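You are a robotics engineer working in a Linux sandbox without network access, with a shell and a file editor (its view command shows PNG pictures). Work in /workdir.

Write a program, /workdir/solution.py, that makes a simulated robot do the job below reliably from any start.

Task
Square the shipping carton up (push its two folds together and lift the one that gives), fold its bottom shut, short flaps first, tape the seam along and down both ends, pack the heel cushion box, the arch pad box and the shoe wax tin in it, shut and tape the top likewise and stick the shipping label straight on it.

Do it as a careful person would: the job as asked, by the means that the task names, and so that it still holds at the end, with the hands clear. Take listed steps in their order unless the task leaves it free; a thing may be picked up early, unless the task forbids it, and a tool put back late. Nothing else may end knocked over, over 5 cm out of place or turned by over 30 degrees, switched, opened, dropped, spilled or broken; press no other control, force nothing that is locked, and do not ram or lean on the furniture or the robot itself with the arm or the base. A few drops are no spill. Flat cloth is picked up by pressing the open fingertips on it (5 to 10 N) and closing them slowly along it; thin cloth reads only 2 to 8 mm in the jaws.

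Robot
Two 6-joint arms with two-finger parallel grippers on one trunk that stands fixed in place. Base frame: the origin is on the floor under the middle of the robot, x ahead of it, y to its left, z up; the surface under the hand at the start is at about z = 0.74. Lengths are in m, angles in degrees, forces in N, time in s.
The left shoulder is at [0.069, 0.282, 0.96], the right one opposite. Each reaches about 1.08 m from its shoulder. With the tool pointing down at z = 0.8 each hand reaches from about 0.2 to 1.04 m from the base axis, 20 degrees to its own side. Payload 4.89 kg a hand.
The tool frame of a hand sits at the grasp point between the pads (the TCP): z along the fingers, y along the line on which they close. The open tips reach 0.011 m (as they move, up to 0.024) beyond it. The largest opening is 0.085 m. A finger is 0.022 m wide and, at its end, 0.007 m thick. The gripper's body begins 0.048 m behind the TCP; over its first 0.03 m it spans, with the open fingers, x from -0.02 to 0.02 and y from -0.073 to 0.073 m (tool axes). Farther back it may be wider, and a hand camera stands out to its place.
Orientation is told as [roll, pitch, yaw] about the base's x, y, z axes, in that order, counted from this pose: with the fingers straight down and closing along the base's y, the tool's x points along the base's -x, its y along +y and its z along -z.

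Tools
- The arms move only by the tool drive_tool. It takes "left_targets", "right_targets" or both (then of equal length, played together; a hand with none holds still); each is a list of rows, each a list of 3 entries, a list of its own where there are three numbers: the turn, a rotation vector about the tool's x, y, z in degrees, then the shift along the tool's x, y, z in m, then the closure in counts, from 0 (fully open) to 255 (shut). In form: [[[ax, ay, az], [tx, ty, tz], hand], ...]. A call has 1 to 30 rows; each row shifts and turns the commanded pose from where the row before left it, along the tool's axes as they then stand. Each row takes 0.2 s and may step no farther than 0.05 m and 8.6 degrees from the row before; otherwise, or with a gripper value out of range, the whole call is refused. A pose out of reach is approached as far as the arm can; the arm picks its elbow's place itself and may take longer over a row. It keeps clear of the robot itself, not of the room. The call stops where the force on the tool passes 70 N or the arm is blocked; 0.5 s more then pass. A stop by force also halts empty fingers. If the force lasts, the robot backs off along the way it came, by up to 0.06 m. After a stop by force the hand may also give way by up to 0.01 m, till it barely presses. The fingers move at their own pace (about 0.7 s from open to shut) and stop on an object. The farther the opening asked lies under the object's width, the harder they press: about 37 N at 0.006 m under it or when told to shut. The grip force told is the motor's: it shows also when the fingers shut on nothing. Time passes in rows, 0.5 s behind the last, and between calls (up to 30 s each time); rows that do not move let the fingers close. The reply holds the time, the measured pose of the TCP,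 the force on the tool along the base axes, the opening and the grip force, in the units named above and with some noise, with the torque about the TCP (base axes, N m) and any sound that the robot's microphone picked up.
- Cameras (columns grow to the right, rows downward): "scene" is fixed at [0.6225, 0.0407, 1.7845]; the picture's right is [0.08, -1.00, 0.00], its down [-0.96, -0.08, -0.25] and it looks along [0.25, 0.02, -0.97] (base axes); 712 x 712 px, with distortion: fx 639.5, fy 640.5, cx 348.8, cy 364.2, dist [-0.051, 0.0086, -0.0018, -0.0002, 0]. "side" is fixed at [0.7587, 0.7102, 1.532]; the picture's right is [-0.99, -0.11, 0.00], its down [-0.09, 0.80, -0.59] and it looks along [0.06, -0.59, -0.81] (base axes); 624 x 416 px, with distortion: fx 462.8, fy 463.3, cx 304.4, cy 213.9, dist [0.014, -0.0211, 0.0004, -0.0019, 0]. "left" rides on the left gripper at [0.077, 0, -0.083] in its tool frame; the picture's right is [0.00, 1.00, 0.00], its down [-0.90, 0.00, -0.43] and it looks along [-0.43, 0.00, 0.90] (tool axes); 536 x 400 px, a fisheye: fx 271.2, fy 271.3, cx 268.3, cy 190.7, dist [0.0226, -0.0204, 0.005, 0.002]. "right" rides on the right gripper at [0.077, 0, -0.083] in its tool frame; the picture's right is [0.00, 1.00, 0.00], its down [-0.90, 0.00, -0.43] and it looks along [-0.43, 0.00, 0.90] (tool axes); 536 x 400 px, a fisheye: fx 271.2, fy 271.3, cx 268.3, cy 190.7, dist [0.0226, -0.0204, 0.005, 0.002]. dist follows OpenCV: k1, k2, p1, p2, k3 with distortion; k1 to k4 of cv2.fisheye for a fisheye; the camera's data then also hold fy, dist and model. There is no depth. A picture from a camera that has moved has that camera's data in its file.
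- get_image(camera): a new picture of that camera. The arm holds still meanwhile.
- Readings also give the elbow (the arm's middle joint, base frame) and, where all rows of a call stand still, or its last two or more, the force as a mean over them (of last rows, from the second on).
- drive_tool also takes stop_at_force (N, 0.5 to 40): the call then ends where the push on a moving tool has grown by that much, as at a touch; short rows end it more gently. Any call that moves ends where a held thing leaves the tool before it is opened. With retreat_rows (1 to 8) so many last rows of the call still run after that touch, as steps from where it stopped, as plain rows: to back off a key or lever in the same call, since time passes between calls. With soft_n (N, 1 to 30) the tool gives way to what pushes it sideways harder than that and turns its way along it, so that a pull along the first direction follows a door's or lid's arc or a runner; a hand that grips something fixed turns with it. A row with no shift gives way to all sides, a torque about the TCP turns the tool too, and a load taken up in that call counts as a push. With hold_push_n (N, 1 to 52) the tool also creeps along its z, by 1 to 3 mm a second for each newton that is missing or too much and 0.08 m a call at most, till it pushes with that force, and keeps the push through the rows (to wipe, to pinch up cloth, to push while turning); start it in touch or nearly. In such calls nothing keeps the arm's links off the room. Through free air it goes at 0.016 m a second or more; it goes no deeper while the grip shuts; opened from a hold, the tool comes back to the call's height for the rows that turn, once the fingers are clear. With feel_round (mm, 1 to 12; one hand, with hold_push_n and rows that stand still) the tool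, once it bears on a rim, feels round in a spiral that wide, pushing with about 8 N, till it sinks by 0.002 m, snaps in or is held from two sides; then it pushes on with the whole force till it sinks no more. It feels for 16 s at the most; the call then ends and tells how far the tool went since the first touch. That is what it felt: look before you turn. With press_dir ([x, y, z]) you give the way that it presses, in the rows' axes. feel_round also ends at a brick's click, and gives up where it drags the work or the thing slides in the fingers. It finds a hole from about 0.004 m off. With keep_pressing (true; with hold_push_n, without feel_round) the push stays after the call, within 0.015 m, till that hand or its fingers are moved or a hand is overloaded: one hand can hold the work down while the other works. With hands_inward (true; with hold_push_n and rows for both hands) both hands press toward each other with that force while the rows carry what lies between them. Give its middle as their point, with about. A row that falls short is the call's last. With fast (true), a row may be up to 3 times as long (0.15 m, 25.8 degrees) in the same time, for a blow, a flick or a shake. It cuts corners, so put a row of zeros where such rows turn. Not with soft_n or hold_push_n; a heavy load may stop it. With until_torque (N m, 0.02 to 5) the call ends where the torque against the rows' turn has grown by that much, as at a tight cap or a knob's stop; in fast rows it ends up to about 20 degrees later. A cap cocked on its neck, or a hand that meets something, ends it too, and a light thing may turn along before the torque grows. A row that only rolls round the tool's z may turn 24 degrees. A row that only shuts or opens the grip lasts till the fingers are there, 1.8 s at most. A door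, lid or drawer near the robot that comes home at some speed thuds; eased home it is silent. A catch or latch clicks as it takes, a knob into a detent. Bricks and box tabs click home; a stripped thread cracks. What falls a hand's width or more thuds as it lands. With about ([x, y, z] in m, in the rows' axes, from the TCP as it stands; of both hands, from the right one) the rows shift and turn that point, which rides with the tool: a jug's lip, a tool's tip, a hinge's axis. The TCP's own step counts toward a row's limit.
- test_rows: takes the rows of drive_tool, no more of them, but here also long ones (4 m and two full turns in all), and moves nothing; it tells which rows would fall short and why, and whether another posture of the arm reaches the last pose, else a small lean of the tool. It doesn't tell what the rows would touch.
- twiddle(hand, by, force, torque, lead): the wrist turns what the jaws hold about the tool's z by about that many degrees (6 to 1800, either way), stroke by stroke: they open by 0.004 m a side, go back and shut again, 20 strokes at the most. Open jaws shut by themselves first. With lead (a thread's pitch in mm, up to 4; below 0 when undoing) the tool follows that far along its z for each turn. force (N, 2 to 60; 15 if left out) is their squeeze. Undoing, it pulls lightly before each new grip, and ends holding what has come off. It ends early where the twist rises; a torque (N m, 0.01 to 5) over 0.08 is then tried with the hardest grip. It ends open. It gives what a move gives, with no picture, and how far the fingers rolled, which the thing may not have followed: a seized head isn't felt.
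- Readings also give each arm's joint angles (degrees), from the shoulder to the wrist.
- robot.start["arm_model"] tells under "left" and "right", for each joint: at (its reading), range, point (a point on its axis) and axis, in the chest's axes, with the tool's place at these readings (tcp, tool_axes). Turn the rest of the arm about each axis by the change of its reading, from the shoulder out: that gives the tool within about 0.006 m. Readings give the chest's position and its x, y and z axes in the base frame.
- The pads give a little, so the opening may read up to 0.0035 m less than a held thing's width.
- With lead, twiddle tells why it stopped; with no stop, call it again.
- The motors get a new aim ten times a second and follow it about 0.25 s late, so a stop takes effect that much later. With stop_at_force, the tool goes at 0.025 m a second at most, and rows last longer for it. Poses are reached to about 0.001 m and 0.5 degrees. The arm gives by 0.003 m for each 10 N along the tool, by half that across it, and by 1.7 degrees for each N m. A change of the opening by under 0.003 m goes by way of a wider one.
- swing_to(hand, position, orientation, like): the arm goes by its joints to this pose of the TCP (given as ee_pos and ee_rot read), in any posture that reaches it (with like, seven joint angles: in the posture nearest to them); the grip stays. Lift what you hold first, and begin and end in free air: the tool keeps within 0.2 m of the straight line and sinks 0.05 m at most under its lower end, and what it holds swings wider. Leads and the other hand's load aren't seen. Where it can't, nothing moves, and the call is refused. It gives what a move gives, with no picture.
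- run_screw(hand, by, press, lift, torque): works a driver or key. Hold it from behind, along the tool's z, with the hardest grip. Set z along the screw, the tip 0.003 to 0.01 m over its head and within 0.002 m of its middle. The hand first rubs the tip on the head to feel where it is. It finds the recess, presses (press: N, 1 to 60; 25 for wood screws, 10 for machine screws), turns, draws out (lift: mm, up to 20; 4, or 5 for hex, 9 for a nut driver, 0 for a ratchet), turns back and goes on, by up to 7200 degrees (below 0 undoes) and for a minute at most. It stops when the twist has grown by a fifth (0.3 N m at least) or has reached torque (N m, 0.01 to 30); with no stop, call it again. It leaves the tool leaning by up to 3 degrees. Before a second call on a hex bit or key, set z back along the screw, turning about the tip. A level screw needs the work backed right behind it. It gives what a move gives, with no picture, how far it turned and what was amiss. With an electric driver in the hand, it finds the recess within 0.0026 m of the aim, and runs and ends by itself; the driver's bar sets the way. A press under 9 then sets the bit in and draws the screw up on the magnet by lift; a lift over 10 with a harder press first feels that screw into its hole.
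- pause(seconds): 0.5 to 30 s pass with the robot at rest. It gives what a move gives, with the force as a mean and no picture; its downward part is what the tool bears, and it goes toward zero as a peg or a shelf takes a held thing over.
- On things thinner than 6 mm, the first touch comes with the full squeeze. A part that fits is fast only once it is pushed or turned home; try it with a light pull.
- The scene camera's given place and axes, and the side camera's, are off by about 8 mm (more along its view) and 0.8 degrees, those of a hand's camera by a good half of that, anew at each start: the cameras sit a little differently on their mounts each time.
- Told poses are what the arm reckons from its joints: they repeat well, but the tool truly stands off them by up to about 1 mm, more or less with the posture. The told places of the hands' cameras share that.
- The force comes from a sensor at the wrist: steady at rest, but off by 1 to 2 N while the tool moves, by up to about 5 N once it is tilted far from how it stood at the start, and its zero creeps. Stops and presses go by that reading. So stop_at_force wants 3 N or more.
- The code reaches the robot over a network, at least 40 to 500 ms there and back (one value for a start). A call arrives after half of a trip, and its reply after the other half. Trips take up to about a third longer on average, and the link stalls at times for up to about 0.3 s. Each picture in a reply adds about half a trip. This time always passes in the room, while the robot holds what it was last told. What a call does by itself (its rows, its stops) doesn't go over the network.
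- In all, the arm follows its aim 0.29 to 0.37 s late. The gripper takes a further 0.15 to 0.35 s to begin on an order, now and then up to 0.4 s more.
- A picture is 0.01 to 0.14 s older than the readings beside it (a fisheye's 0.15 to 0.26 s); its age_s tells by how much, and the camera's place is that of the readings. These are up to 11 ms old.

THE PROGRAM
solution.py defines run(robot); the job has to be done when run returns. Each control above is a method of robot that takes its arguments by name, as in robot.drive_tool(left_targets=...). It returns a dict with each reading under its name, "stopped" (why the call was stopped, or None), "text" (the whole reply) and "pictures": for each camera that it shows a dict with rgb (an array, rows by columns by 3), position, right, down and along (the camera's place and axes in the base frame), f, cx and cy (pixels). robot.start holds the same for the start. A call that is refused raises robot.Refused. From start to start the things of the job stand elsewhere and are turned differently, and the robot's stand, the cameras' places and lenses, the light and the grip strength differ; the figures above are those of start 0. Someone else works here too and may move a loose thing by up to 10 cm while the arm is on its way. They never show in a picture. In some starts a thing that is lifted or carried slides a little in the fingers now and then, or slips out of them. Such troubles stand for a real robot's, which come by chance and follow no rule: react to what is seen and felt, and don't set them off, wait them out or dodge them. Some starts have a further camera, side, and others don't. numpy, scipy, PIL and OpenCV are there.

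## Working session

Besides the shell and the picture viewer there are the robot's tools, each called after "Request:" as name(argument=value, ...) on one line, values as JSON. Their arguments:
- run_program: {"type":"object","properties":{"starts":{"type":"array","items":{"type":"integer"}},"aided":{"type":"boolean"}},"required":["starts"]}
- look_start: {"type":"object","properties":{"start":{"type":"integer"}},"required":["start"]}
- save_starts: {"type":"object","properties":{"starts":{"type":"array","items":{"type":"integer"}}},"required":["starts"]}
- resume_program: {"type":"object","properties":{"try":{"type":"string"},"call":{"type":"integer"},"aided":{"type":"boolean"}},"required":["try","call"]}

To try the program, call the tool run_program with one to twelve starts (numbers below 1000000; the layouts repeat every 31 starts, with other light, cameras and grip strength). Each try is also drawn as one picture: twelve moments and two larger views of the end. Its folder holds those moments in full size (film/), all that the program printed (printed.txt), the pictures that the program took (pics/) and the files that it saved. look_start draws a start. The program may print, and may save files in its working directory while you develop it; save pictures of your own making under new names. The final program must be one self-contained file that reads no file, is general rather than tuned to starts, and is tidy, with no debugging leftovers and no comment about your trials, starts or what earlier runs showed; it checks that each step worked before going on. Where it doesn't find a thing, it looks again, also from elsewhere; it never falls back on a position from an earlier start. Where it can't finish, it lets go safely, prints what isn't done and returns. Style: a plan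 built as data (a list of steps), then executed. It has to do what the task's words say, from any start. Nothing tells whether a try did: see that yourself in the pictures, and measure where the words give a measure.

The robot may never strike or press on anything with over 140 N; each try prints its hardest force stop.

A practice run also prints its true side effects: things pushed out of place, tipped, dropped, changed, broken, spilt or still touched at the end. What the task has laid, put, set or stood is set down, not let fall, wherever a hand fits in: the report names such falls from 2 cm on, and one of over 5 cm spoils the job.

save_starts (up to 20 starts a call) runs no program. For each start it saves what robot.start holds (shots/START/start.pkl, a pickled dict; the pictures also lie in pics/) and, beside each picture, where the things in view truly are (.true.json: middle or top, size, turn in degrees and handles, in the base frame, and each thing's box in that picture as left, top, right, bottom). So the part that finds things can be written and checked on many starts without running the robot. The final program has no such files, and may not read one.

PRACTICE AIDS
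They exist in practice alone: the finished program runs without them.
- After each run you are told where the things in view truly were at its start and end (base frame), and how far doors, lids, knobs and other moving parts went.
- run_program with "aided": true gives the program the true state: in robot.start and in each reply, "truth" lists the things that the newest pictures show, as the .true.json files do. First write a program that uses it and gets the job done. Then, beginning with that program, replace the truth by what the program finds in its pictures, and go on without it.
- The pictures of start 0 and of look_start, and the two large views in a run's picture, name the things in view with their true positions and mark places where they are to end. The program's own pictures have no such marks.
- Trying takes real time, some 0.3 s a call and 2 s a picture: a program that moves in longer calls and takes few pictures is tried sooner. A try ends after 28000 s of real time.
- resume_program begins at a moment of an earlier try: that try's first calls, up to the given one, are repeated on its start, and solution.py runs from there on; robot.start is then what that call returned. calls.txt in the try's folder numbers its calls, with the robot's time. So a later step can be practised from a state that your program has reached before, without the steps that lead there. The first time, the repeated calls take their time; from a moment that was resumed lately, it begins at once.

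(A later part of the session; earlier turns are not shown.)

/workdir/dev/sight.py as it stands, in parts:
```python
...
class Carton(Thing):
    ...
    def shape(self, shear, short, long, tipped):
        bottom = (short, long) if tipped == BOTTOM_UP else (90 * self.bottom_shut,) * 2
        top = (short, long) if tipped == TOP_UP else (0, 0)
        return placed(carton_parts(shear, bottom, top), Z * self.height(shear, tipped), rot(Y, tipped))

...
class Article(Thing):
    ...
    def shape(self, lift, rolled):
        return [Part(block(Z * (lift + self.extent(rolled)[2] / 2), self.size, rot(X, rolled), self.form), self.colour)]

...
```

```bash
cd /workdir && cat dev/scene.py; sed -n '/== .*tape the bottom/,$p' runs/050_start183/log.txt | cut -c1-230 | head -190
```

```text
# ------------------------------------------------------------------ looking

CAMERA_AT = vec(0.077, 0, -0.083)
BENCH = Blocks([block(vec(1.1, 0, TABLE - 0.1), (1.05, 3, 0.2))])
UNSEEN_THINGS = Blocks([block(vec(1.1, 0, TABLE), (1.05, 3, 0.3))])
WHOLE_BENCH = vec(0.8, 0, TABLE), (0.24, 0.6)
AZIMUTHS = {'left': (150, 110, 185, 80), 'right': (235, 265, 200, 290)}


def camera_pose(eye, target, o=OPEN):
    """The pose in which a hand's camera looks from eye at target, past the fingers."""
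    z = unit(target - eye)
    R = frame(z, -z * (1, 1, 0)) @ rot(Y, 19)
    return Pose(eye - R @ CAMERA_AT, R, o)


def back_of_bench(x, y):
    """What the arms keep out of: the instruction card and the stand, behind x and to the right of y."""
    return Blocks([block(vec(x + 0.2, y - 1, 0.9), (0.4, 2, 0.32)), block(vec(1.35, 0, 0.9), (0.4, 3, 0.32))])


class Bench:
    """The things of the job, and the looking that keeps their places up to date."""

    def __init__(self, rig):
        self.rig, self.mats = rig, {}
        self.fixes = {name: np.zeros(6) for name in CAMERA_SLACK}
        self.carton = Carton('carton', 0.8, 0.03, 0, 2, *FLAPS_OPEN, LYING)
        self.gun = Gun('tape gun', 0, 0, 90)
        self.feeder = Feeder('label feeder', 0, 0, 0, FEEDER_HEIGHT)
        self.board = OrderBoard('order board')
        self.goods = {article.name: article for article in (
            Article('heel cushion box', (0.11, 0.052, 0.036), 'blue'),
            Article('arch pad box', (0.12, 0.046, 0.03), 'yellow'),
            Tin('shoe wax tin', (0.055, 0.055, 0.025), 'red'))}
        self.things, self.settled, self.missing, self.sightings = [], [], [], []
        self.surveyed, self.side = False, 0
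        self.back = back_of_bench(1.02, 1.0)
        rig.room = {'bench': UNSEEN_THINGS, 'back': self.back}

    def map_room(self):
        self.rig.room = {thing.name: Blocks([part.corners for part in thing.parts()]) for thing in self.things}
        self.rig.room.update(bench=BENCH, back=self.back)

    def shoot(self, *cameras):
        rig = self.rig
        rig.settle([hand for hand in HANDS if hand in cameras and rig.load[hand] is None])
        arms = [arm_balls(h, joints(h, rig.measured(h)), rig.opening(h)) for h in HANDS]
        loaded = np.vstack(arms + [rig.body(h) for h in HANDS])
        return [View(name, rig.robot.get_image(camera=name)['pictures'][name],
                     np.vstack(arms) if name in HANDS else loaded, self.fixes, self.mats) for name in cameras]

    def others(self, thing):
        return [part for other in self.things if other is not thing for part in other.parts()]

    def grounded(self, thing, place):
        """A thing's place; that of an article gets the height of what it would stand on there."""
        if not (isinstance(thing, Article) and self.surveyed):
            return place
        on_board = (np.abs((place[:2] - self.board.place[:2]) @ self.board.axes()[:2, :2]) < ORDER_BOARD[:2] / 2).all()
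        return np.r_[place[:3], ORDER_BOARD[2] * on_board, place[4:]]

    def lose(self, thing, place):
        """Notes that a thing has left a hand, and where it is likely to lie."""
        thing.elsewhere, thing.place, thing.dropped = [thing.place], place, True
        self.things.append(thing)
        self.missing.append(thing)

    def locate(self, thing, views, rigid=False, region=None):
        """Fits a thing to the views, near its last place or anywhere in a region; tells whether it is there.

        A rigid fit only follows a thing of known shape, and leaves one that is out of view where it was."""
        others = self.others(thing)

        def fits(places):
            starts = places if rigid else [start for place in places for start in thing.postures(place)]
            return [refine(thing, self.grounded(thing, start), views, others, rigid) for start in starts]

        if region:
            fit, areas = Fit(thing.place, 0, 0, 0), [(np.r_[region[0][:2], thing.place[2:]], region[1])]
        else:
            fit, *rivals = fits([thing.place] + ([] if rigid else thing.other_shapes()))
            if rigid and fit.seen < 25:
                return True
            fit = best_fit(fit, rivals, 0.05)
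            areas = [(place, (0.13, 0.13)) for place in (fit.place, *thing.elsewhere)]
        for area in areas:
            if fit.share < 0.75:
                fit = best_fit(fit, [found for found in fits(search(thing, views, *area)) if found.firmness >= 6], 0.1)
        if fit.share < thing.least_share - 0.1 * rigid or (fit.firmness < 6 and not rigid):
            return False
        thing.place, thing.elsewhere = self.grounded(thing, fit.place), []
        return True

    def notice(self, thing, views):
        """Takes note if a thing that happens to be in view has been moved."""
        fit = refine(thing, thing.place, views, self.others(thing), rigid=True)
        if fit.seen > 40 and (fit.share < 0.6 or not thing.is_near(fit.place, 0.01, 5)):
            self.locate(thing, views)

    def viewpoints(self, target, hands, turn=0, azimuths=AZIMUTHS, away=0.26, up=0.32):
        """Poses from which the hands' cameras see a point."""
        rig, goals = self.rig, {}
        for hand in hands:
            other = OTHER[hand]
            beside = {other: goals.get(other, rig.aim[other])} if other in goals or other not in hands else {}
            poses = [camera_pose(target + yawed(a) @ X * away * far + Z * up, target)
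                     for far in (1, 0.7) for a in np.roll(azimuths[hand], -turn)]
            with suppress(Failure):
                goals[hand] = rig.choose(poses, lambda pose: [{hand: pose, **beside}])
        require(goals, 'there is no room to look from')
        return goals

    def find(self, thing):
        """Looks at a thing with the empty hands, from other sides if it isn't found; returns the views."""
        self.map_room()
        for turn in range(3):
            goals = self.viewpoints(thing.middle(), [h for h in HANDS if self.rig.load[h] is None], turn + self.side)
            self.rig.travel(goals)
            views = self.shoot('scene', *goals)
            if self.locate(thing, views) or (turn and self.locate(thing, views, region=WHOLE_BENCH)):
                for other in self.things:
                    if other is not thing and other not in self.settled + self.missing:
                        self.notice(other, views)
                self.map_room()
                return views
        raise Failure('the %s is not to be seen' % thing.name)

    def approach(self, thing, goals, margin=0.025):
        """Brings hands to poses near a thing and makes sure that it is still there; returns the views."""
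        before = thing.place.copy()
        self.rig.travel(goals, margin)
        views = self.shoot('scene', *goals)
        stayed = self.locate(thing, views, rigid=True) and thing.is_near(before, 0.012, 5)
        self.map_room()
        if not stayed:
            self.missing.append(thing)
            raise Failure('the %s is no longer where it was' % thing.name)
        return views

    def is_packed(self, article):
        """Looks down into the open carton; tells whether an article's colour shows there."""
        carton = self.carton
        self.map_room()
        self.rig.travel(self.viewpoints(carton.foot(), ['left'], self.side, away=0.05, up=0.38))
        floor = np.mgrid[-0.1:0.101:0.004, -0.08:0.081:0.004, 0.03:0.031].T.reshape(1, -1, 3)
        return self.shoot('left')[0].cover(carton.foot() + floor @ carton.top()[1].T, article.colour) > 0.015

    def calibrate(self, views):
        """Adds views of the carton, as it stands now, to those that tell how the cameras sit."""
        model = copy(self.carton)
        self.sightings.append((model, views, self.others(self.carton)))
        calibrate(self.sightings, self.fixes)
        self.carton.place = model.place.copy()

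    def survey(self):
        """Finds everything on the bench, and with the flat carton's help how the cameras sit."""
        rig, carton = self.rig, self.carton
        self.things = []
        self.fixes.update({name: np.zeros(6) for name in CAMERA_SLACK})
        rig.travel({h: camera_pose(vec(0.55, 0.03 + 0.3 * SIDE[h], 1.2), vec(0.82, 0.03 + 0.28 * SIDE[h], TABLE))
                    for h in HANDS})
        views = self.shoot('scene', *HANDS)
        carton.place = search(carton, views, np.r_[0.8, 0.03, 0, carton.place[3:]], (0.14, 0.26), 1)[0]
        for turn in (1, 2):
            azimuths = {'left': (105, 160, 130), 'right': (200, 255, 230)}
            rig.travel(self.viewpoints(carton.foot(), HANDS, turn - 1 + self.side, azimuths, 0.24, 0.37))
            views += self.shoot(*HANDS)
        self.sightings = []
        self.calibrate(views)
        require(refine(carton, carton.place, views).share > 0.75, 'the flat carton is not to be seen')
        self.things.append(carton)
        for side, things in ((-1, [self.gun, self.feeder]), (1, self.goods.values())):
            for thing in things:
                self.seek(thing, views, (carton.foot() + Y * 0.35 * side, (0.22, 0.26)))
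        self.seek(self.board, views, (np.median([article.foot() for article in self.goods.values()], axis=0), (0.06, 0.06)))
        self.back = back_of_bench(max(1.02, self.gun.place[0] + 0.07), carton.place[1] + 0.27)
        self.surveyed = True
        self.map_room()

    def seek(self, thing, views, region):
        """Finds a thing in a region: in these views, or else from other sides."""
        hand, turn = HANDS[int(region[0][1] < 0)], 0
        while not self.locate(thing, views, region=region):
            require(turn < 3, 'the %s is not to be seen' % thing.name)
            self.rig.travel(self.viewpoints(region[0], [hand], turn, up=0.4))
            views, turn = self.shoot('scene', hand), turn + 1
        self.things.append(thing)
== step 8 tape the bottom after call 118 rss 329
119 252.3 take:1550/tr/ap[19] |r 920 -315 849 F-0.4 -0.4 0.3 o55.2 T0.04 -0.08 -0.02 g0
   SYNC right 0.9 0.5 1.2 0.0 -0.2 -0.0
   loc#20 tape gun 938.5 -121.2 95.1 | sh 0.85 fm 24 n 116 fits 1 cpu 0.1
123 255.7 take:1552[3] |r 920 -312 808 F-0.2 0.2 0.8 o55.2 T-0.05 -0.06 0.00 g0
124 258.5 take:1553[2] |r 919 -296 769 F0.0 -0.4 0.6 o55.2 T0.04 -0.04 0.00 g0
125 260.1 take:1554/gr[1] |r 919 -296 770 F-0.3 -0.1 2.8 o22.0 T-0.12 0.00 0.03 g25
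126 261.7 take:1564[4] |r 909 -296 839 F-0.2 -0.4 -3.8 o22.0 T-0.17 -0.15 -0.02 g26
   HELD#21 tape gun -0.1 1.0 0.3 -0.9 share 1.00 firm 7 seen 22
129 265.1 tape:1658/tr/ap[4] |l 680 190 1056 F-0.9 -0.8 0.3 o84.8
   loc#22 carton 727.1 147.8 49.2 87.9 90.8 50.5 90.0 | sh 0.89 fm 147 n 448 fits 1 cpu 0.1
133 269.7 tape:1660[9] |l 679 191 952 F0.3 -3.2 15.3 o68.0
134 272.1 tape:1664/tr[30] |r 830 -281 974 F0.1 -0.5 0.0 o0.0 T0.04 0.03 0.01 g19 STOP in row 7 (right hand): the held thing left the tool;
FAILURE a move was stopped in row 7 (right hand): the held thing left the tool [('tape', 1664), ('travel', 384), ('play', 312), ('require', 2051), ('require', 26)]
PRINT Trouble while trying to tape the bottom: a move was stopped in row 7 (right hand): the held thing left the tool.
136 274.9 free_hands:1845[4] |l 669 200 1009 F-1.1 -0.7 0.0 o65.2
137 280.6 recover:1859/tr/fi[21] |l 747 -70 1047 F-0.4 -0.8 0.4 o84.8 |r 787 -378 1050 F-0.3 0.1 0.7 o84.8
   SYNC left 0.2 -0.5 -2.5 -0.0 -0.2 -0.0
   loc#23 tape gun 982.4 -158.1 96.4 | sh 0.97 fm 46 n 204 fits 4 cpu 0.9
   loc#24 carton 721.0 153.6 49.4 89.1 85.0 54.0 90.0 | sh 0.88 fm 37 n 179 fits 4 cpu 1.0
142 288.6 recover:1859/tr/fi[10] |l 667 304 1150 F-0.5 -1.2 0.4 o84.8 |r 707 -4 1149 F-0.4 -0.1 0.6 o84.8
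   loc#25 carton 722.1 152.0 48.4 89.1 91.0 52.4 90.0 | sh 0.84 fm 163 n 621 fits 4 cpu 0.9
== step 8 tape the bottom after call 146 rss 333
      choose [0.028999999999999998, -10] -0.001
147 298.9 take:1550/tr/ap[26] |r 954 -359 846 F-0.4 0.1 0.1 o29.3 T-0.01 -0.04 -0.02 g0
   SYNC right -1.3 -1.5 -0.2 0.2 -0.1 0.0
   loc#26 tape gun 984.5 -161.3 96.0 | sh 0.84 fm 24 n 96 fits 1 cpu 0.1
151 302.1 take:1552[2] |r 962 -353 811 F-3.4 -1.0 5.1 o28.8 T-0.01 -0.34 -0.10 g0
152 303.5 take:1553[2] |r 962 -352 803 F-2.5 1.9 -1.1 o28.8 T-0.17 -0.23 -0.11 g0 STOP in row 1 (right hand): the force on the tool changed
153 305.2 take:1564[4] |r 954 -354 878 F0.0 0.6 -0.7 o29.3 T-0.05 -0.02 -0.04 g0
   HELD#27 tape gun 0.0 0.0 0.0 0.0 share 0.00 firm 0 seen 18
   HELD#28 tape gun 6.5 -1.6 0.1 -38.1 share 0.33 firm 1 seen 30
   HELD#29 tape gun 0.0 0.0 0.0 25.0 share 0.00 firm 0 seen 8
   HELD#30 tape gun 10.6 -1.6 -0.0 -42.7 share 0.40 firm 3 seen 30
   HELD#31 tape gun 0.0 0.0 0.0 50.0 share 0.00 firm 0 seen 3
156 308.7 tape:1658/tr/ap[5] |l 675 194 1057 F-0.9 -0.8 0.6 o84.8
   loc#32 carton 722.3 152.5 48.9 89.1 91.0 52.4 90.0 | sh 0.89 fm 139 n 453 fits 1 cpu 0.1
160 313.4 tape:1660[9] |l 673 196 952 F0.9 -2.7 15.0 o68.0
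161 320.0 tape:1664/tr[28] |r 886 11 1064 F1.3 3.2 0.5 o0.0 T-0.04 0.10 -0.15 g20
FAILURE the tape gun has slipped out of the fingers [('tape', 1665), ('check_hold', 1586), ('see_hold', 1576), ('feel_hold', 1571), ('require', 2051), ('require', 26)]
PRINT Trouble while trying to tape the bottom: the tape gun has slipped out of the fingers.
165 324.4 free_hands:1845[4] |l 665 204 988 F-0.2 -0.5 1.4 o65.2 STOP in row 4 (left hand): the held thing left the tool; 
166 325.5 free_hands:1845[1] |l 662 204 1001 F-1.1 -1.0 -0.1 o65.2 |r 881 13 1056 F1.4 2.6 0.7 o0.0
167 329.1 recover:1859/tr/fi[11] |l 694 61 1049 F-1.5 -0.9 0.4 o85.3 |r 840 -83 1049 F-0.1 0.4 0.5 o85.3
   loc#33 tape gun 982.5 -157.4 96.5 | sh 0.90 fm 7 n 61 fits 7 cpu 1.7
   loc#34 carton 718.6 159.8 50.2 87.9 93.1 53.8 90.0 | sh 0.92 fm 119 n 402 fits 4 cpu 0.9
172 336.8 recover:1859/tr/fi[5] |l 560 146 1149 F-0.6 -1.0 0.0 o85.3 |r 704 1 1149 F-0.2 0.5 0.7 o85.3
   loc#35 carton 719.0 158.6 49.9 88.2 93.0 54.6 90.0 | sh 0.87 fm 174 n 564 fits 4 cpu 0.9
== step 8 tape the bottom after call 176 rss 333
      choose [0.028999999999999998, -10] -0.001
177 347.5 take:1550/tr/ap[29] |r 956 -358 846 F0.1 0.4 0.1 o28.8 T-0.07 -0.01 -0.02 g0
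   loc#36 tape gun 984.6 -161.2 96.1 | sh 0.82 fm 23 n 97 fits 1 cpu 0.1
181 350.7 take:1552[2] |r 963 -354 810 F-4.3 -0.6 5.1 o28.8 T-0.05 -0.46 -0.11 g0
182 352.0 take:1553[2] |r 962 -353 807 F-4.2 1.8 -0.8 o28.4 T-0.09 -0.21 -0.04 g0 STOP in row 1 (right hand): the force on the tool changed
183 353.6 take:1564[4] |r 954 -354 879 F-0.1 0.9 -0.3 o28.8 T-0.10 -0.01 -0.04 g0
   HELD#37 tape gun 0.0 0.0 0.0 0.0 share 0.00 firm 0 seen 18
   HELD#38 tape gun 7.4 -1.6 0.1 -39.4 share 0.43 firm 3 seen 30
   HELD#39 tape gun 0.0 0.0 0.0 25.0 share 0.00 firm 0 seen 8
   HELD#40 tape gun 7.2 -1.6 0.1 -38.9 share 0.43 firm 3 seen 30
   HELD#41 tape gun 0.0 0.0 0.0 50.0 share 0.00 firm 0 seen 3
186 357.7 tape:1658/tr/ap[7] |l 671 199 1056 F-0.9 -0.9 0.6 o85.3
   loc#42 carton 719.5 157.8 49.9 88.2 93.0 54.6 90.0 | sh 0.93 fm 146 n 439 fits 1 cpu 0.1
190 362.4 tape:1660[9] |l 670 200 952 F0.1 -3.0 15.5 o68.0
191 369.0 tape:1664/tr[28] |r 883 19 1060 F1.5 2.8 0.3 o0.0 T0.01 0.08 -0.10 g21
FAILURE the tape gun has slipped out of the fingers [('tape', 1665), ('check_hold', 1586), ('see_hold', 1576), ('feel_hold', 1571), ('require', 2051), ('require', 26)]
PRINT Trouble while trying to tape the bottom: the tape gun has slipped out of the fingers.
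195 373.4 free_hands:1845[4] |l 660 207 991 F-0.7 -0.7 0.9 o65.2 STOP in row 4 (left hand): the held thing left the tool; 
196 374.5 free_hands:1845[1] |l 659 209 1001 F-1.2 -1.4 0.2 o65.2 |r 881 22 1055 F1.4 3.1 0.0 o0.0
197 377.7 recover:1859/tr/fi[9] |l 881 241 1048 F-0.7 -0.7 0.2 o85.3 |r 762 -47 1050 F0.4 1.0 0.2 o85.3
   loc#43 tape gun 983.4 -158.6 95.9 | sh 0.97 fm 23 n 134 fits 7 cpu 1.9
202 384.7 recover:1859/tr/fi[5] |l 748 315 1148 F-0.8 -0.7 0.0 o85.3 |r 629 27 1150 F0.4 0.4 -0.1 o85.3
   loc#44 carton 712.5 163.7 48.9 88.8 88.2 53.3 90.0 | sh 0.78 fm 170 n 648 fits 4 cpu 1.0
== step 8 tape the bottom after call 206 rss 333
      choose [0.028999999999999998, -10] -0.000
207 393.6 take:1550/tr/ap[20] |r 955 -358 847 F0.3 0.4 0.1 o29.3 T-0.04 0.02 -0.01 g0
   loc#45 tape gun 984.4 -161.5 96.1 | sh 0.82 fm 22 n 97 fits 1 cpu 0.1
211 396.9 take:1552[2] |r 963 -354 814 F-0.1 1.1 -0.1 o29.3 T-0.14 0.01 -0.04 g0 STOP in row 2 (right hand): the force on the tool passed 
FAILURE a move was stopped in row 2 (right hand): the force on the tool passed its limit at 70 N (the readings are from after the stop) [('tape', 1657), ('take_gun', 1622), ('take', 1552), ('move', 326), ('play', 312), ('require',
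PRINT Trouble while trying to tape the bottom: a move was stopped in row 2 (right hand): the force on the tool passed its limit at 70 N (the readings are from after the stop).
213 399.8 free_hands:1845[4] |r 956 -362 872 F0.0 0.6 -0.6 o29.3
214 405.2 recover:1859/tr/fi[21] |l 575 243 1149 F-1.3 -0.4 0.5 o85.3 |r 623 32 1151 F0.1 0.3 0.3 o85.3
   SYNC right 1.9 -1.3 1.5 -0.2 0.4 0.0
   loc#46 carton 713.0 163.5 49.6 88.0 90.9 54.0 90.0 | sh 0.91 fm 226 n 692 fits 4 cpu 0.9
== step 8 tape the bottom after call 218 rss 333
      choose [0.028999999999999998, -10] -0.002
219 413.9 take:1550/tr/ap[20] |r 957 -360 845 F-0.1 0.3 -0.2 o29.3 T-0.02 -0.03 -0.02 g0
   SYNC right -0.0 1.3 -1.3 0.1 0.3 -0.1
223 417.3 take:1552[2] |r 962 -354 813 F-0.2 0.6 0.2 o29.3 T-0.08 -0.02 -0.04 g0 STOP in row 2 (right hand): the force on the tool passed 
FAILURE a move was stopped in row 2 (right hand): the force on the tool passed its limit at 70 N (the readings are from after the stop) [('tape', 1657), ('take_gun', 1622), ('take', 1552), ('move', 326), ('play', 312), ('require',
PRINT Trouble while trying to tape the bottom: a move was stopped in row 2 (right hand): the force on the tool passed its limit at 70 N (the readings are from after the stop).
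225 420.2 free_hands:1845[4] |r 956 -362 871 F0.4 0.9 -0.4 o29.5
226 426.6 recover:1859/tr/fi[26] |l 659 313 1149 F-1.1 -0.6 0.0 o85.3 |r 700 6 1150 F-0.1 0.1 0.4 o85.3
   SYNC right 1.6 0.4 0.5 -0.3 0.2 0.1
   loc#48 carton 712.3 163.1 49.1 89.2 92.1 53.2 90.0 | sh 0.83 fm 161 n 615 fits 4 cpu 0.9
== step 8 tape the bottom after call 230 rss 333
      choose [0.028999999999999998, -10] -0.002
231 437.4 take:1550/tr/ap[29] |r 957 -360 846 F-0.3 0.6 0.4 o29.3 T-0.08 -0.04 -0.02 g0
235 440.8 take:1552[3] |r 963 -353 810 F-7.1 -1.8 7.6 o29.3 T-0.08 -0.71 -0.24 g0
236 442.2 take:1553[2] |r 964 -351 804 F-3.5 1.4 -0.2 o28.8 T-0.10 -0.16 -0.06 g0 STOP in row 1 (right hand): the force on the tool passed 
237 443.8 take:1564[4] |r 954 -352 874 F-0.3 1.0 -0.6 o29.3 T-0.10 -0.05 -0.05 g0
   HELD#50 tape gun 0.0 0.0 0.0 0.0 share 0.00 firm 0 seen 19
   HELD#51 tape gun 5.4 -1.6 1.6 -36.6 share 0.30 firm 1 seen 30
   HELD#52 tape gun 0.0 0.0 0.0 25.0 share 0.00 firm 0 seen 8
   HELD#53 tape gun 10.7 -1.6 0.1 -49.3 share 0.27 firm 1 seen 30
   HELD#54 tape gun 0.0 0.0 0.0 50.0 share 0.00 firm 0 seen 3
240 447.4 tape:1658/tr/ap[5] |l 664 205 1057 F-0.6 -0.2 0.5 o85.3
   loc#55 carton 712.5 163.6 49.6 89.2 92.1 53.2 90.0 | sh 0.87 fm 126 n 445 fits 1 cpu 0.1
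244 452.0 tape:1660[9] |l 663 206 952 F-1.2 -2.0 15.4 o68.0
245 458.6 tape:1664/tr[28] |r 874 26 1057 F1.6 2.9 0.4 o0.0 T-0.01 0.10 -0.09 g19
FAILURE the tape gun has slipped out of the fingers [('tape', 1665), ('check_hold', 1586), ('see_hold', 1576), ('feel_hold', 1571), ('require', 2051), ('require', 26)]
PRINT Trouble while trying to tape the bottom: the tape gun has slipped out of the fingers.
249 463.1 free_hands:1845[4] |l 654 213 992 F-0.6 -1.3 1.1 o65.2 STOP in row 4 (left hand): the held thing left the tool; 
250 464.1 free_hands:1845[1] |l 651 215 1001 F-0.9 -0.6 -0.1 o65.2 |r 874 26 1056 F0.9 2.7 0.4 o0.0
251 468.5 withdraw:1830/tr[14] |l 619 420 1079 F-0.8 -0.8 -0.4 o85.3 |r 620 -421 1080 F0.0 0.2 0.0 o85.3
PRINT Not done: tape the bottom; put the gun back; check the bottom tape; lay the carton on its side; stand it top up; turn its top seam to the gun; pack the heel cushion box; pack the arch pad box; pack the shoe wax tin; fold the
```

```bash
cd /workdir && ls runs/050_start183/ runs/050_start183/pics | tail -130 | tr '\n' ' '; cat tools/dd.py; sed -n '136,146p;147,156p' runs/050_start183/calls.txt | cut -c1-120
```

```text
104_left.json 104_left.png 105_right.json 105_right.png 109_scene.json 109_scene.png 110_left.json 110_left.png 111_right.json 111_right.png 119_scene.json 119_scene.png 120_left.json 120_left.png 121_right.json 121_right.png 124_scene.json 124_scene.png 125_left.json 125_left.png 126_right.json 126_right.png 139_scene.json 139_scene.png 140_left.json 140_left.png 141_right.json 141_right.png 144_scene.json 144_scene.png 145_right.json 145_right.png 151_right.json 151_right.png 154_scene.json 154_scene.png 155_left.json 155_left.png 163_scene.json 163_scene.png 164_left.json 164_left.png 165_right.json 165_right.png 168_scene.json 168_scene.png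 169_left.json 169_left.png 170_right.json 170_right.png 173_scene.json 173_scene.png 174_right.json 174_right.png 179_right.json 179_right.png 182_scene.json 182_scene.png 183_left.json 183_left.png 187_right.json 187_right.png 194_scene.json 194_scene.png 195_left.json 195_left.png 196_right.json 196_right.png 199_scene.json 199_scene.png 200_left.json 200_left.png 201_right.json 201_right.png 204_scene.json 204_scene.png 205_right.json 205_right.png 210_right.json 210_right.png 213_scene.json 213_scene.png 214_left.json 214_left.png 218_right.json 218_right.png 225_scene.json 225_scene.png 226_left.json 226_left.png 227_right.json 227_right.png 230_scene.json 230_scene.png 231_left.json 231_left.png 232_right.json 232_right.png 235_scene.json 235_scene.png 236_right.json 236_right.png 242_scene.json 242_scene.png 243_left.json 243_left.png 244_right.json 244_right.png 247_scene.json 247_scene.png 248_right.json 248_right.png 254_scene.json 254_scene.png 255_left.json 255_left.png 256_right.json 256_right.png 259_scene.json 259_scene.png 260_right.json 260_right.png 265_right.json 265_right.png 268_scene.json 268_scene.png 269_left.json 269_left.png 273_right.json 273_right.png # helpers to replay the vision of a logged run: R=Run('029_start2'); R.view(i); R.fit(i)
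import pickle,io,sys,glob,os,time
from copy import deepcopy
exec(compile(''.join(open('/workdir/dev/%s.py'%n).read() for n in('core','sight','scene','job')),'solution.py','exec'))
np.set_printoptions(precision=1,suppress=True,linewidth=200)
def thaw(b):
    class U(pickle.Unpickler):
        def persistent_load(s,i): return None if i in('robot','reading','none') else globals()[i[4:]]
    return U(io.BytesIO(b)).load()
class Run:
    def __init__(s,name):
        s.name=name; s.dir='/workdir/runs/'+name; s.d=thaw(open(s.dir+'/dump.pkl','rb').read()); s.cache={}
        s.files=sorted((f for f in glob.glob(s.dir+'/pics/*.png') if '/000_' not in f),key=lambda f:int(os.path.basename(f).split('_')[0]))
        s.files=s.files[-len(s.d['views']):]; s.fits=s.d['fits']
    def index(s,call): return [i for i,v in enumerate(s.d['views']) if v['call']>=call][0]
    def rgb(s,i): return cv2.imread(s.files[i])[...,::-1].copy()
    def view(s,i,fixes):
        v=s.d['views'][i]; assert v['name'] in s.files[i],(v['name'],s.files[i])
        rgb=s.rgb(i); w=View(v['name'],dict(v['picture'],rgb=rgb),v['arms'].astype(float),fixes,dict(v['mats'])); w.rgb=rgb; return w
    def fit(s,i):
        f=s.fits[i]; return deepcopy(f['thing']),[s.view(j,f['fixes']) for j in f['views']],f['others'],f
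def draw(view,parts,others=(),reach=0.004,scale=2):
    im=cv2.resize(view.rgb,None,fx=scale,fy=scale,interpolation=cv2.INTER_CUBIC).astype(np.float32)
    im*=0.6+0.4*cv2.resize(view.free,im.shape[1::-1])[...,None]; im=im.clip(0,255).astype(np.uint8)
    for m in measured_marks([view],parts,others,reach) if parts else ():
        for p,e,f,s in zip(view.project(m.points),m.edge,m.found,m.seen):
            P=lambda q:(int((q[0]+.5)*scale*16-8),int((q[1]+.5)*scale*16-8))
            if abs(p).max()>3000: continue
            cv2.circle(im,P(p),20,(255,255,255) if f else (255,0,0) if s else (0,0,255),-1,cv2.LINE_AA,4)
            if f: cv2.circle(im,P(e),14,(255,0,255),-1,cv2.LINE_AA,4)
    return im
def montage(ims,cols,name='a'):
    h=max(i.shape[0] for i in ims); w=max(i.shape[1] for i in ims)
    ims=[np.pad(i,((0,h-i.shape[0]),(0,w-i.shape[1]),(0,0))) for i in ims]
    while len(ims)%cols: ims.append(ims[0]*0)
    cv2.imwrite(f'/workdir/v/{name}.png',np.vstack([np.hstack(ims[i:i+cols]) for i in range(0,len(ims),cols)])[...,::-1])
def around(view,im,P,half,scale=2):
    u=(view.project(P)*scale).astype(int); im=np.pad(im,((half*3,half*3),(half*3,half*3),(0,0))); u=np.clip(u,-half,np.array(im.shape[1::-1])-5*half)+half*3
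    return im[u[1]-half:u[1]+half,u[0]-half:u[0]+half]
def rectify(view,origin,u,v,ur,vr,res=0.0005):
    U,V=np.meshgrid(np.arange(*ur,res),np.arange(*vr,res)); P=origin+U[...,None]*u+V[...,None]*v
    im=cv2.remap(view.rgb,view.project(P).astype(np.float32),None,cv2.INTER_CUBIC)
    for t in np.arange(np.ceil(vr[0]*100),vr[1]*100): im[int((t/100-vr[0])/res),:8 if t%5 else 20]=(255,255,255)
    return im
def walls(R,i,which=(1,2)):
    th,views,others,f=R.fit(i); th.place=f['true'] if f['true'] is not None else f['result']; o,Q=th.top(); ims=[]
    for v,end in zip([views[k] for k in which],(1,-1)): ims.append(rectify(v,o+Q[:,0]*end*HALF_LENGTH,Q[:,1],-Z,(-0.07,0.07),(-0.02,0.125)))
    return ims+[rectify(views[which[0]],o,Q[:,1],Q[:,0],(-0.14,0.14),(-0.145,0.145),0.001)]
136 274.9 s drive_tool
137 280.6 s drive_tool
138 281.8 s pause
139 282.0 s get_image
140 282.4 s get_image
141 282.8 s get_image
142 288.6 s drive_tool
143 289.9 s pause
144 290.1 s get_image
145 290.4 s get_image
146 290.8 s get_image
147 298.9 s drive_tool
148 300.1 s pause
149 300.3 s get_image
150 300.7 s get_image
151 302.1 s drive_tool
152 303.5 s drive_tool
153 305.2 s drive_tool
154 306.4 s pause
155 306.6 s get_image
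156 308.7 s drive_tool
```

```bash
cd /workdir && cat dev/core.py
```

```text
import re
from collections import Counter, defaultdict, namedtuple
from contextlib import suppress
from copy import copy
from itertools import product

import cv2
import numpy as np
from scipy.optimize import least_squares
from scipy.spatial.transform import Rotation

X, Y, Z = np.eye(3)
EYE = np.eye(3)
HANDS = ('left', 'right')
SIDE, OTHER = {'left': 1, 'right': -1}, {'left': 'right', 'right': 'left'}
TABLE = 0.74
OPEN = 0.085


class Failure(Exception):
    """A step did not work."""


def require(condition, complaint):
    if not condition:
        raise Failure(complaint)


# ---------------------------------------------------------------- geometry

def vec(*a):
    return np.array(a, float)


def unit(v):
    return np.asarray(v, float) / np.linalg.norm(v)


def cosd(a):
    return np.cos(np.radians(a))


def sind(a):
    return np.sin(np.radians(a))


def wrap(a, period=360):
    return (a + period / 2) % period - period / 2


def rot(axis, deg):
    return Rotation.from_rotvec(unit(axis) * np.radians(deg)).as_matrix()


def turn_between(a, b):
    """Rotation vector (degrees, in a's axes) that takes a to b."""
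    return np.degrees(Rotation.from_matrix(a.T @ b).as_rotvec())


def yawed(deg):
    c, s = cosd(deg), sind(deg)
    return np.array([[c, -s, 0], [s, c, 0], [0, 0, 1]])


def frame(z, x):
    z = unit(z)
    x = unit(x - z * (x @ z))
    return np.column_stack([x, np.cross(z, x), z])


DOWN = np.diag([-1., 1., -1.])


def tip_length(opening):
    """How far the fingertips reach beyond the grasp point."""
    return 0.024 - 0.057 * (1 - np.sqrt(1 - ((opening / 2 - 0.005) / 0.057) ** 2))


class Pose:
    """Place, axes and finger opening of a hand."""

    def __init__(self, p, R, o):
        self.p, self.R, self.o = np.asarray(p, float), R, o

    @staticmethod
    def tip(point, R, o=0.0):
        return Pose(point - R[:, 2] * tip_length(o), R, o)

    def __add__(self, shift):
        return Pose(self.p + shift, self.R, self.o)

    def __sub__(self, shift):
        return self + -shift

    def opened(self, o):
        return Pose(self.p, self.R, o)

    def back(self, distance):
        return self - distance * self.R[:, 2]

    def placed(self, origin, Q):
        return Pose(origin + Q @ self.p, Q @ self.R, self.o)

    def inverse(self):
        """Origin and axes of the outer frame as seen from the hand."""
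        return -self.p @ self.R, self.R.T


# -------------------------------------------------------------- kinematics

SHOULDER = vec(0.06, -0.42, 0.96)
UPPER, FORE, OFFSET, WRIST, TOOL = 0.425, 0.392, 0.134, 0.1, 0.242
LOW = vec(-100, -80, 13, -50, 14, -171)
HIGH = vec(100, 105, 155, 268, 166, 171)


def mirror(hand):
    return vec(1, -SIDE[hand] * 1., 1)


def joints(hand, pose):
    """Joint angles for a pose; out of reach, they leave their working range."""
    m = mirror(hand)
    x, z = pose.R[:, 0] * m, pose.R[:, 2] * m
    d = pose.p * m - TOOL * z - SHOULDER
    q1 = np.arctan2(d[1], d[0]) - np.arcsin(min(1, OFFSET / np.hypot(d[0], d[1])))
    a, n = vec(np.cos(q1), np.sin(q1), 0), vec(-np.sin(q1), np.cos(q1), 0)
    q5 = np.arccos(np.clip(z @ n, -1, 1))
    e = np.cross(z, n) / (np.sin(q5) + 1e-9)
    u, v = (d - WRIST * e) @ a, d[2] - WRIST * e[2]
    q3 = np.arccos(np.clip((u * u + v * v - UPPER ** 2 - FORE ** 2) / (2 * UPPER * FORE), -1, 1))
    q2 = np.arctan2(u, v) - np.arctan2(FORE * np.sin(q3), UPPER + FORE * np.cos(q3))
    q4 = (np.degrees(q2 + q3 - np.arctan2(e @ a, e[2])) + 166) % 360 - 76
    q6 = np.arctan2(np.cross(x, e) @ z, -e @ x)
    return np.degrees([q1, q2, q3, np.radians(q4), q5, q6])


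def slack(q):
    """Degrees by which the joints stay inside their working range."""
    return min((q - LOW).min(), (HIGH - q).min())


def chain(hand, q):
    """Tool place, tool axes and the arm's links (ends and radius) at these joint angles."""
    q1, q2, q3, q4, q5, q6 = np.radians(q)
    a, n = vec(np.cos(q1), np.sin(q1), 0), vec(-np.sin(q1), np.cos(q1), 0)
    elbow = SHOULDER + UPPER * (np.sin(q2) * a + np.cos(q2) * Z)
    w1 = elbow + FORE * (np.sin(q2 + q3) * a + np.cos(q2 + q3) * Z)
    phi = q2 + q3 - q4 + np.pi / 2
    e, f = np.sin(phi) * a + np.cos(phi) * Z, np.cos(phi) * a - np.sin(phi) * Z
    w = w1 + OFFSET * n + WRIST * e
    z = np.cos(q5) * n + np.sin(q5) * f
    x = -e * np.cos(q6) + (np.cos(q5) * f - np.sin(q5) * n) * -np.sin(q6)
    m = mirror(hand)
    ends = np.array([(SHOULDER + 0.138 * n, elbow + 0.138 * n), (elbow + 0.138 * n, elbow - 0.02 * n),
                     (elbow + 0.007 * n, w1 + 0.007 * n), (w1 - 0.02 * n, w1 + OFFSET * n),
                     (w1 + OFFSET * n - 0.02 * e, w), (w - 0.02 * z, w + 0.11 * z)]) * m
    x, z = x * m, z * m
    return w * m + TOOL * z, np.column_stack([x, np.cross(z, x), z]), ends


LINK_BALLS = [(i, t, r) for i, (count, r) in enumerate(
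    ((9, .06), (4, .06), (11, .046), (5, .046), (4, .044), (5, .042))) for t in np.linspace(0, 1, count)]
LINK_INDEX, LINK_SHARE, LINK_RADIUS = (np.array(c) for c in zip(*LINK_BALLS))


def balls_along(a, b, r, spacing=1.0):
    a, b = np.array(a, float), np.array(b, float)
    count = int(np.linalg.norm(b - a) / max(r * spacing, 0.008)) + 2
    return np.c_[np.linspace(a, b, count), np.full(count, r)]


def hand_balls(o, known={}):
    """The gripper and its camera as balls (x, y, z, radius) in the tool frame."""
    o = round(o, 3)
    if o not in known:
        t, k = tip_length(o), o / OPEN
        parts = [((0, 0, -0.14), (0, 0, -0.105), 0.0385), ((0, -0.02, -0.082), (0, 0.02, -0.082), 0.02),
                 ((0.084, 0, -0.098), (0.084, 0, -0.098), 0.024), ((0.03, 0, -0.125), (0.08, 0, -0.115), 0.012)]
        for s in (-1, 1):
            for x in (-0.007, 0.007):
                knee = (x, s * (o / 2 + 0.0257), t - 0.051)
                parts += [((x, s * (o / 2 + 0.0035), t - 0.004), (x, s * (o / 2 + 0.0035), t - 0.036), 0.004),
                          ((x, s * (o / 2 + 0.007), t - 0.035), knee, 0.006),
                          (knee, (x, s * (0.0552 + 0.007 * k), -0.0635 - 0.024 * k ** 1.5), 0.007),
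                          ((2 * x, s * (o / 2 + 0.0077), t - 0.0445), (2 * x, s * 0.0132, -0.0775), 0.006)]
        known[o] = np.vstack([balls_along(*part, spacing=1.5) for part in parts])
    return known[o]


def moved_balls(balls, origin, R):
    return np.c_[origin + balls[:, :3] @ R.T, balls[:, 3]]


def arm_balls(hand, q, o, load=None):
    p, R, ends = chain(hand, q)
    links = ends[LINK_INDEX, 0] + (ends[LINK_INDEX, 1] - ends[LINK_INDEX, 0]) * LINK_SHARE[:, None]
    tool = hand_balls(o) if load is None else np.vstack([hand_balls(o), load])
    return np.vstack([np.c_[links, LINK_RADIUS], moved_balls(tool, p, R)])


def ball_gap(a, b):
    square = (a[:, :3] ** 2).sum(1)[:, None] + (b[:, :3] ** 2).sum(1) - 2 * a[:, :3] @ b[:, :3].T
    return (np.sqrt(np.maximum(square, 0)) - a[:, 3:] - b[:, 3]).min()


class Blocks:
    """The boxes or cylinders that enclose some prisms, each given by the corners of its floor and its lid."""

    def __init__(self, prisms):
        self.R = np.array([frame(high[0] - low[0], low[1] - low[0]) for low, high in prisms])
        local = [corners.reshape(-1, 3) @ R for corners, R in zip(prisms, self.R)]
        low, high = np.array([p.min(0) for p in local]), np.array([p.max(0) for p in local])
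        self.middle, self.half = (low + high)[:, None] / 2, (high - low)[:, None] / 2
        self.cylinders = [i for i, corners in enumerate(prisms) if corners.shape[1] > 4]

    def gap(self, balls):
        d = np.abs(balls[:, :3] @ self.R - self.middle)
        for i in self.cylinders:
            d[i, :, 0], d[i, :, 1] = np.hypot(d[i, :, 0], d[i, :, 1]), 0
        d -= self.half
        return (np.sqrt((np.maximum(d, 0) ** 2).sum(2)) + np.minimum(d.max(2), 0) - balls[:, 3]).min()


# ------------------------------------------------------------------ motion

ROW_SHIFT, ROW_TURN, MAX_ROWS = 0.048, 8.4, 30
AXIAL_GIVE, SIDE_GIVE = 0.00035, 0.00044
JOINT_WEIGHT = vec(1.6, 1.6, 1.2, 1, 1, 0.8)
PARKED = {hand: Pose(vec(0.62, 0.42 * SIDE[hand], 1.08), DOWN, OPEN) for hand in HANDS}


def line(a, b, step=ROW_SHIFT, turn=ROW_TURN, count=None):
    """Poses from a (left out) to b."""
    spin = turn_between(a.R, b.R)
    count = count or row_count(a, b, step, turn)
    return [Pose(a.p + (b.p - a.p) * f, a.R @ Rotation.from_rotvec(np.radians(spin * f)).as_matrix(), b.o)
            for f in np.arange(1, count + 1) / count]


def row_count(a, b, step=ROW_SHIFT, turn=ROW_TURN):
    need = max(np.linalg.norm(b.p - a.p) / step, np.linalg.norm(turn_between(a.R, b.R)) / turn)
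    return max(1, int(np.ceil(need - 1e-6)))


class Rig:
    """The two arms, with a model of what stands around them."""

    def __init__(self, robot):
        self.robot = robot
        self.reading = robot.start
        self.room, self.sounds = {}, ''
        self.load = dict.fromkeys(HANDS)
        self.aim = {h: self.measured(h) for h in HANDS}
        self.random = np.random.default_rng(1)

    def measured(self, hand):
        angles = Rotation.from_euler('xyz', self.reading[hand + '_ee_rot'], degrees=True)
        return Pose(self.reading[hand + '_ee_pos'], angles.as_matrix() @ DOWN, self.opening(hand))

    def opening(self, hand):
        return float(np.clip(self.reading[hand + '_opening'], 0, OPEN))

    def force(self, hand):
        return np.array(self.reading[hand + '_contact_force'])

    def torque(self, hand):
        return np.array(self.reading[hand + '_ft_torque'])

    def heard(self, sound):
        return re.search(r'\b%s\b' % sound, self.sounds) is not None

    def pause(self, seconds=0.5):
        self.reading = self.robot.pause(seconds=seconds)

    def settle(self, free_hands):
        """Lets the arms come to rest. A stop leaves their aim a little uncertain; a hand in free air shows it."""
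        self.pause()
        for hand in free_hands:
            aim, measured = self.aim[hand], self.measured(hand)
            if row_count(aim, measured, 0.0015, 0.8) > 1:
                self.aim[hand] = measured.opened(aim.o)

    def play(self, tracks, may_stop=False, **options):
        """Drives the hands through their rows of poses; tells whether they got through unstopped."""
        length, first = max(len(t) for t in tracks.values()), 0
        while first < length:
            targets, meant, last = {}, dict(self.aim), min(first + MAX_ROWS, length)
            for hand, track in tracks.items():
                rows, at = [], self.aim[hand]
                for i in range(first, last):
                    to = track[min(i, len(track) - 1)]
                    rows.append([turn_between(at.R, to.R).round(4).tolist(), (at.R.T @ (to.p - at.p)).round(6).tolist(),
                                 int(np.clip(round(255 * (1 - to.o / OPEN)), 0, 255))])
                    at = to
                targets[hand + '_targets'], meant[hand] = rows, at
            self.reading = self.robot.drive_tool(**targets, **options)
            self.aim.update(meant)
            self.sounds += ''.join(re.findall(r'heard:(.*)', self.reading['text']))
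            stopped, short = self.reading['stopped'], 'out of reach' in self.reading['text']
            for hand in HANDS:
                if stopped or hand + ' hand out of reach' in self.reading['text']:
                    self.aim[hand] = self.measured(hand).opened(self.aim[hand].o)
            require(not short, 'a hand fell short of its aim')
            if stopped:
                row = re.search(r'row (\d+) \((left|right) hand\): the held thing left', stopped)
                if row and self.load[row[2]] is None:
                    first = min(first + int(row[1]), length - 1)
                    rest = [{h: tracks[h][min(i, len(tracks[h]) - 1)] if h in tracks else meant[h] for h in HANDS}
                            for i in range(first, length)]
                    return self.move(*rest, may_stop=may_stop, **options)
                require(may_stop or 'stop_at_force' in options, 'a move was ' + stopped.split(';')[0])
                return False
            first = last
        return True

    def move(self, *stations, step=ROW_SHIFT, turn=ROW_TURN, dwell=0, **options):
        """Straight moves through stations, each a dict of hand: pose."""
        hands = [h for h in HANDS if any(h in s for s in stations)]
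        tracks = {h: [self.aim[h]] for h in hands}
        for station in stations:
            pairs = {h: (tracks[h][-1], station.get(h, tracks[h][-1])) for h in hands}
            count = max(row_count(a, b, step, turn) for a, b in pairs.values())
            for h, (a, b) in pairs.items():
                tracks[h] += line(a, b, count=count)
        return self.play({h: t[1:] + t[-1:] * dwell for h, t in tracks.items()}, **options)

    def grip(self, **openings):
        return self.move({h: self.aim[h].opened(o) for h, o in openings.items()}, may_stop=True)

    def bear_down(self, hand, force, idle):
        """Adjusts a hand that presses downward until it does so with about this force."""
        for _ in range(3):
            missing = force - (self.force(hand) - idle)[2]
            if abs(missing) > 3:
                self.move({hand: self.aim[hand] - Z * np.clip(missing * AXIAL_GIVE, -0.004, 0.004)}, dwell=2)

    def body(self, hand, pose=None):
        pose = pose or self.aim[hand]
        return arm_balls(hand, joints(hand, pose), pose.o, self.load[hand])

    def room_gap(self, balls, ignore=()):
        return min(blocks.gap(balls) for name, blocks in self.room.items() if name not in ignore)

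    def leeway(self, stations, ignore=(), floor=-1.0):
        """The least gap at these stations; a degree that a joint has to spare counts as 2 mm."""
        least = 1.0
        for station in stations:
            for hand, pose in station.items():
                least = min(least, slack(joints(hand, pose)) * 0.002)
            if least > floor:
                bodies = [self.body(hand, pose) for hand, pose in station.items()]
                least = min(least, self.room_gap(np.vstack(bodies), ignore), ball_gap(*bodies) if len(bodies) > 1 else 1)
            if least <= floor:
                break
        return least

    def choose(self, options, stations, ignore=(), enough=0.02):
        """The first option whose stations leave enough leeway, else the one that leaves most."""
        best, most = None, -1.0
        for option in options:
            leeway = self.leeway(stations(option), ignore, most)
            if leeway > most:
                best, most = option, leeway
            if most >= enough:
                break
        require(most > -0.002, 'there is no room for the arms')
        return best

    def travel(self, goals, margin=0.025):
        """Brings hands to their goal poses, clear of the room and of each other; an idle hand makes way if it must."""
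        for hand, goal in goals.items():
            require(slack(joints(hand, goal)) > -6, 'a pose is out of reach for the %s hand' % hand)
        idle = [h for h in HANDS if h not in goals and self.load[h] is None and self.room_gap(self.body(h)) > 0.03]
        for order in (list(goals), idle + list(goals)[::-1]):
            where, tracks = dict(self.aim), {}
            for hand in order:
                other, goal = OTHER[hand], goals.get(hand, PARKED[hand])
                way = self.find_way(hand, where[hand], goal, self.body(other, where[other]), margin)
                if way is None:
                    break
                tracks[hand], where[hand] = way, goal
            else:
                return self.play(self.interleave(tracks, margin))
        raise Failure('no clear way for the arms')

    def interleave(self, tracks, margin):
        """Lets the second hand start as early as it can without meeting the first."""
        if len(tracks) < 2:
            return tracks
        (a, first), (b, second) = tracks.items()
        balls_a, balls_b = [self.body(a, p) for p in first], [self.body(b, p) for p in second]
        least = min(margin, ball_gap(balls_a[-1], balls_b[-1]), ball_gap(self.body(a), self.body(b))) - 0.003
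        for wait in range(0, len(first), 3):
            if all(ball_gap(balls_a[min(i + wait, len(first) - 1)], balls_b[min(i, len(second) - 1)]) > least
                   for i in range(max(len(second), len(first) - wait))):
                break
        else:
            wait = len(first)
        return {a: first, b: [self.aim[b]] * wait + second}

    def find_way(self, hand, start, goal, other, margin):
        """Rows of poses from start to goal, found in joint space; None if there is no way."""
        def gaps(q, o):
            balls = arm_balls(hand, q, o, self.load[hand])
            return np.array([ball_gap(balls, other)] + [blocks.gap(balls) for blocks in self.room.values()])

        def clear(q):
            ease = min(np.abs(q - q0).max(), np.abs(q - q1).max()) * 0.002
            return all((gaps(q, o) >= np.minimum(margin, least + ease)).all() for o in openings)

        def free(a, b):
            count = int(np.abs((b - a) * JOINT_WEIGHT).max() / 2.5) + 2
            shares = np.linspace(0, 1, count)[1:]
            return all(clear(a + (b - a) * f) for f in np.r_[shares[2::4], np.delete(shares, np.s_[2::4])])

        def length(path):
            return sum(np.linalg.norm((b - a) * JOINT_WEIGHT) for a, b in zip(path, path[1:]))

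        def escapes(pose):
            shifts = [Z * 0.04, Z * 0.1, Z * 0.2, Z * 0.3, -0.07 * pose.R[:, 2], -0.14 * pose.R[:, 2] + 0.05 * Z,
                      vec(-0.1, 0, 0.12), vec(-0.15, 0.1 * SIDE[hand], 0.22), vec(0, 0.1 * SIDE[hand], 0.1)]
            found = [joints(hand, pose + s) for s in shifts]
            return [joints(hand, pose)] + [q for q in found if slack(q) > 0]

        q0, q1 = joints(hand, start), joints(hand, goal)
        openings = {start.o, goal.o} if self.load[hand] is None else {self.opening(hand)}
        least = np.min([gaps(q, o) for q in (q0, q1) for o in openings], axis=0) - 0.003
        if least[0] < -0.003:
            return None
        outs = [q for q in escapes(start) if free(q0, q)]
        ins = [q for q in escapes(goal) if free(q, q1)]
        paths = sorted(([q0, a, b, q1] for a in outs for b in ins), key=length)
        path = next((p for p in paths if free(p[1], p[2])), None)
        for _ in range(400 if path is None and outs and ins else 0):
            a, b = outs[self.random.integers(len(outs))], ins[self.random.integers(len(ins))]
            middle = (a + b) / 2 + self.random.normal(0, 1, 6) * vec(15, 15, 18, 25, 25, 30)
            if slack(middle) > 0 and clear(middle) and free(a, middle) and free(middle, b):
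                path = [q0, a, middle, b, q1]
                break
        if path is None:
            return None
        rows, last = [], start
        fine = [a + (b - a) * f for a, b in zip(path, path[1:])
                for f in np.linspace(0, 1, int(np.abs((b - a) * JOINT_WEIGHT).max() / 0.7) + 2)[1:]]
        poses = [Pose(*chain(hand, q)[:2], goal.o) for q in fine[:-1]] + [goal]
        corners = [np.abs(q[None] - np.array(path[1:-1])).max(1).min() < 1e-9 for q in fine]
        for pose, following, corner in zip(poses, poses[1:], corners):
            if row_count(last, following) > 1 or (corner and row_count(last, pose, 0.01, 2) > 1):
                rows.append(pose)
                last = pose
        return rows + line(last, goal)
```

```bash
cd /workdir && cat > /tmp/v.py <<'E'
import cv2,numpy as np,sys
d='runs/050_start183/pics/'
f=lambda n:cv2.imread(d+n)
a=f('139_scene.png');b=f('163_scene.png')
c=lambda im:cv2.resize(im[60:420,330:712],None,fx=2,fy=2,interpolation=cv2.INTER_CUBIC)
top=np.hstack([c(a),c(b)])
ims=[f(n) for n in('165_right.png','174_right.png','179_right.png')]
bot=np.hstack(ims)
w=max(top.shape[1],bot.shape[1])
cv2.imwrite('v/a.png',np.vstack([np.pad(i,((0,0),(0,w-i.shape[1]),(0,0))) for i in(top,bot)]))
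E
python3 /tmp/v.py
```

```text
(no output)
```

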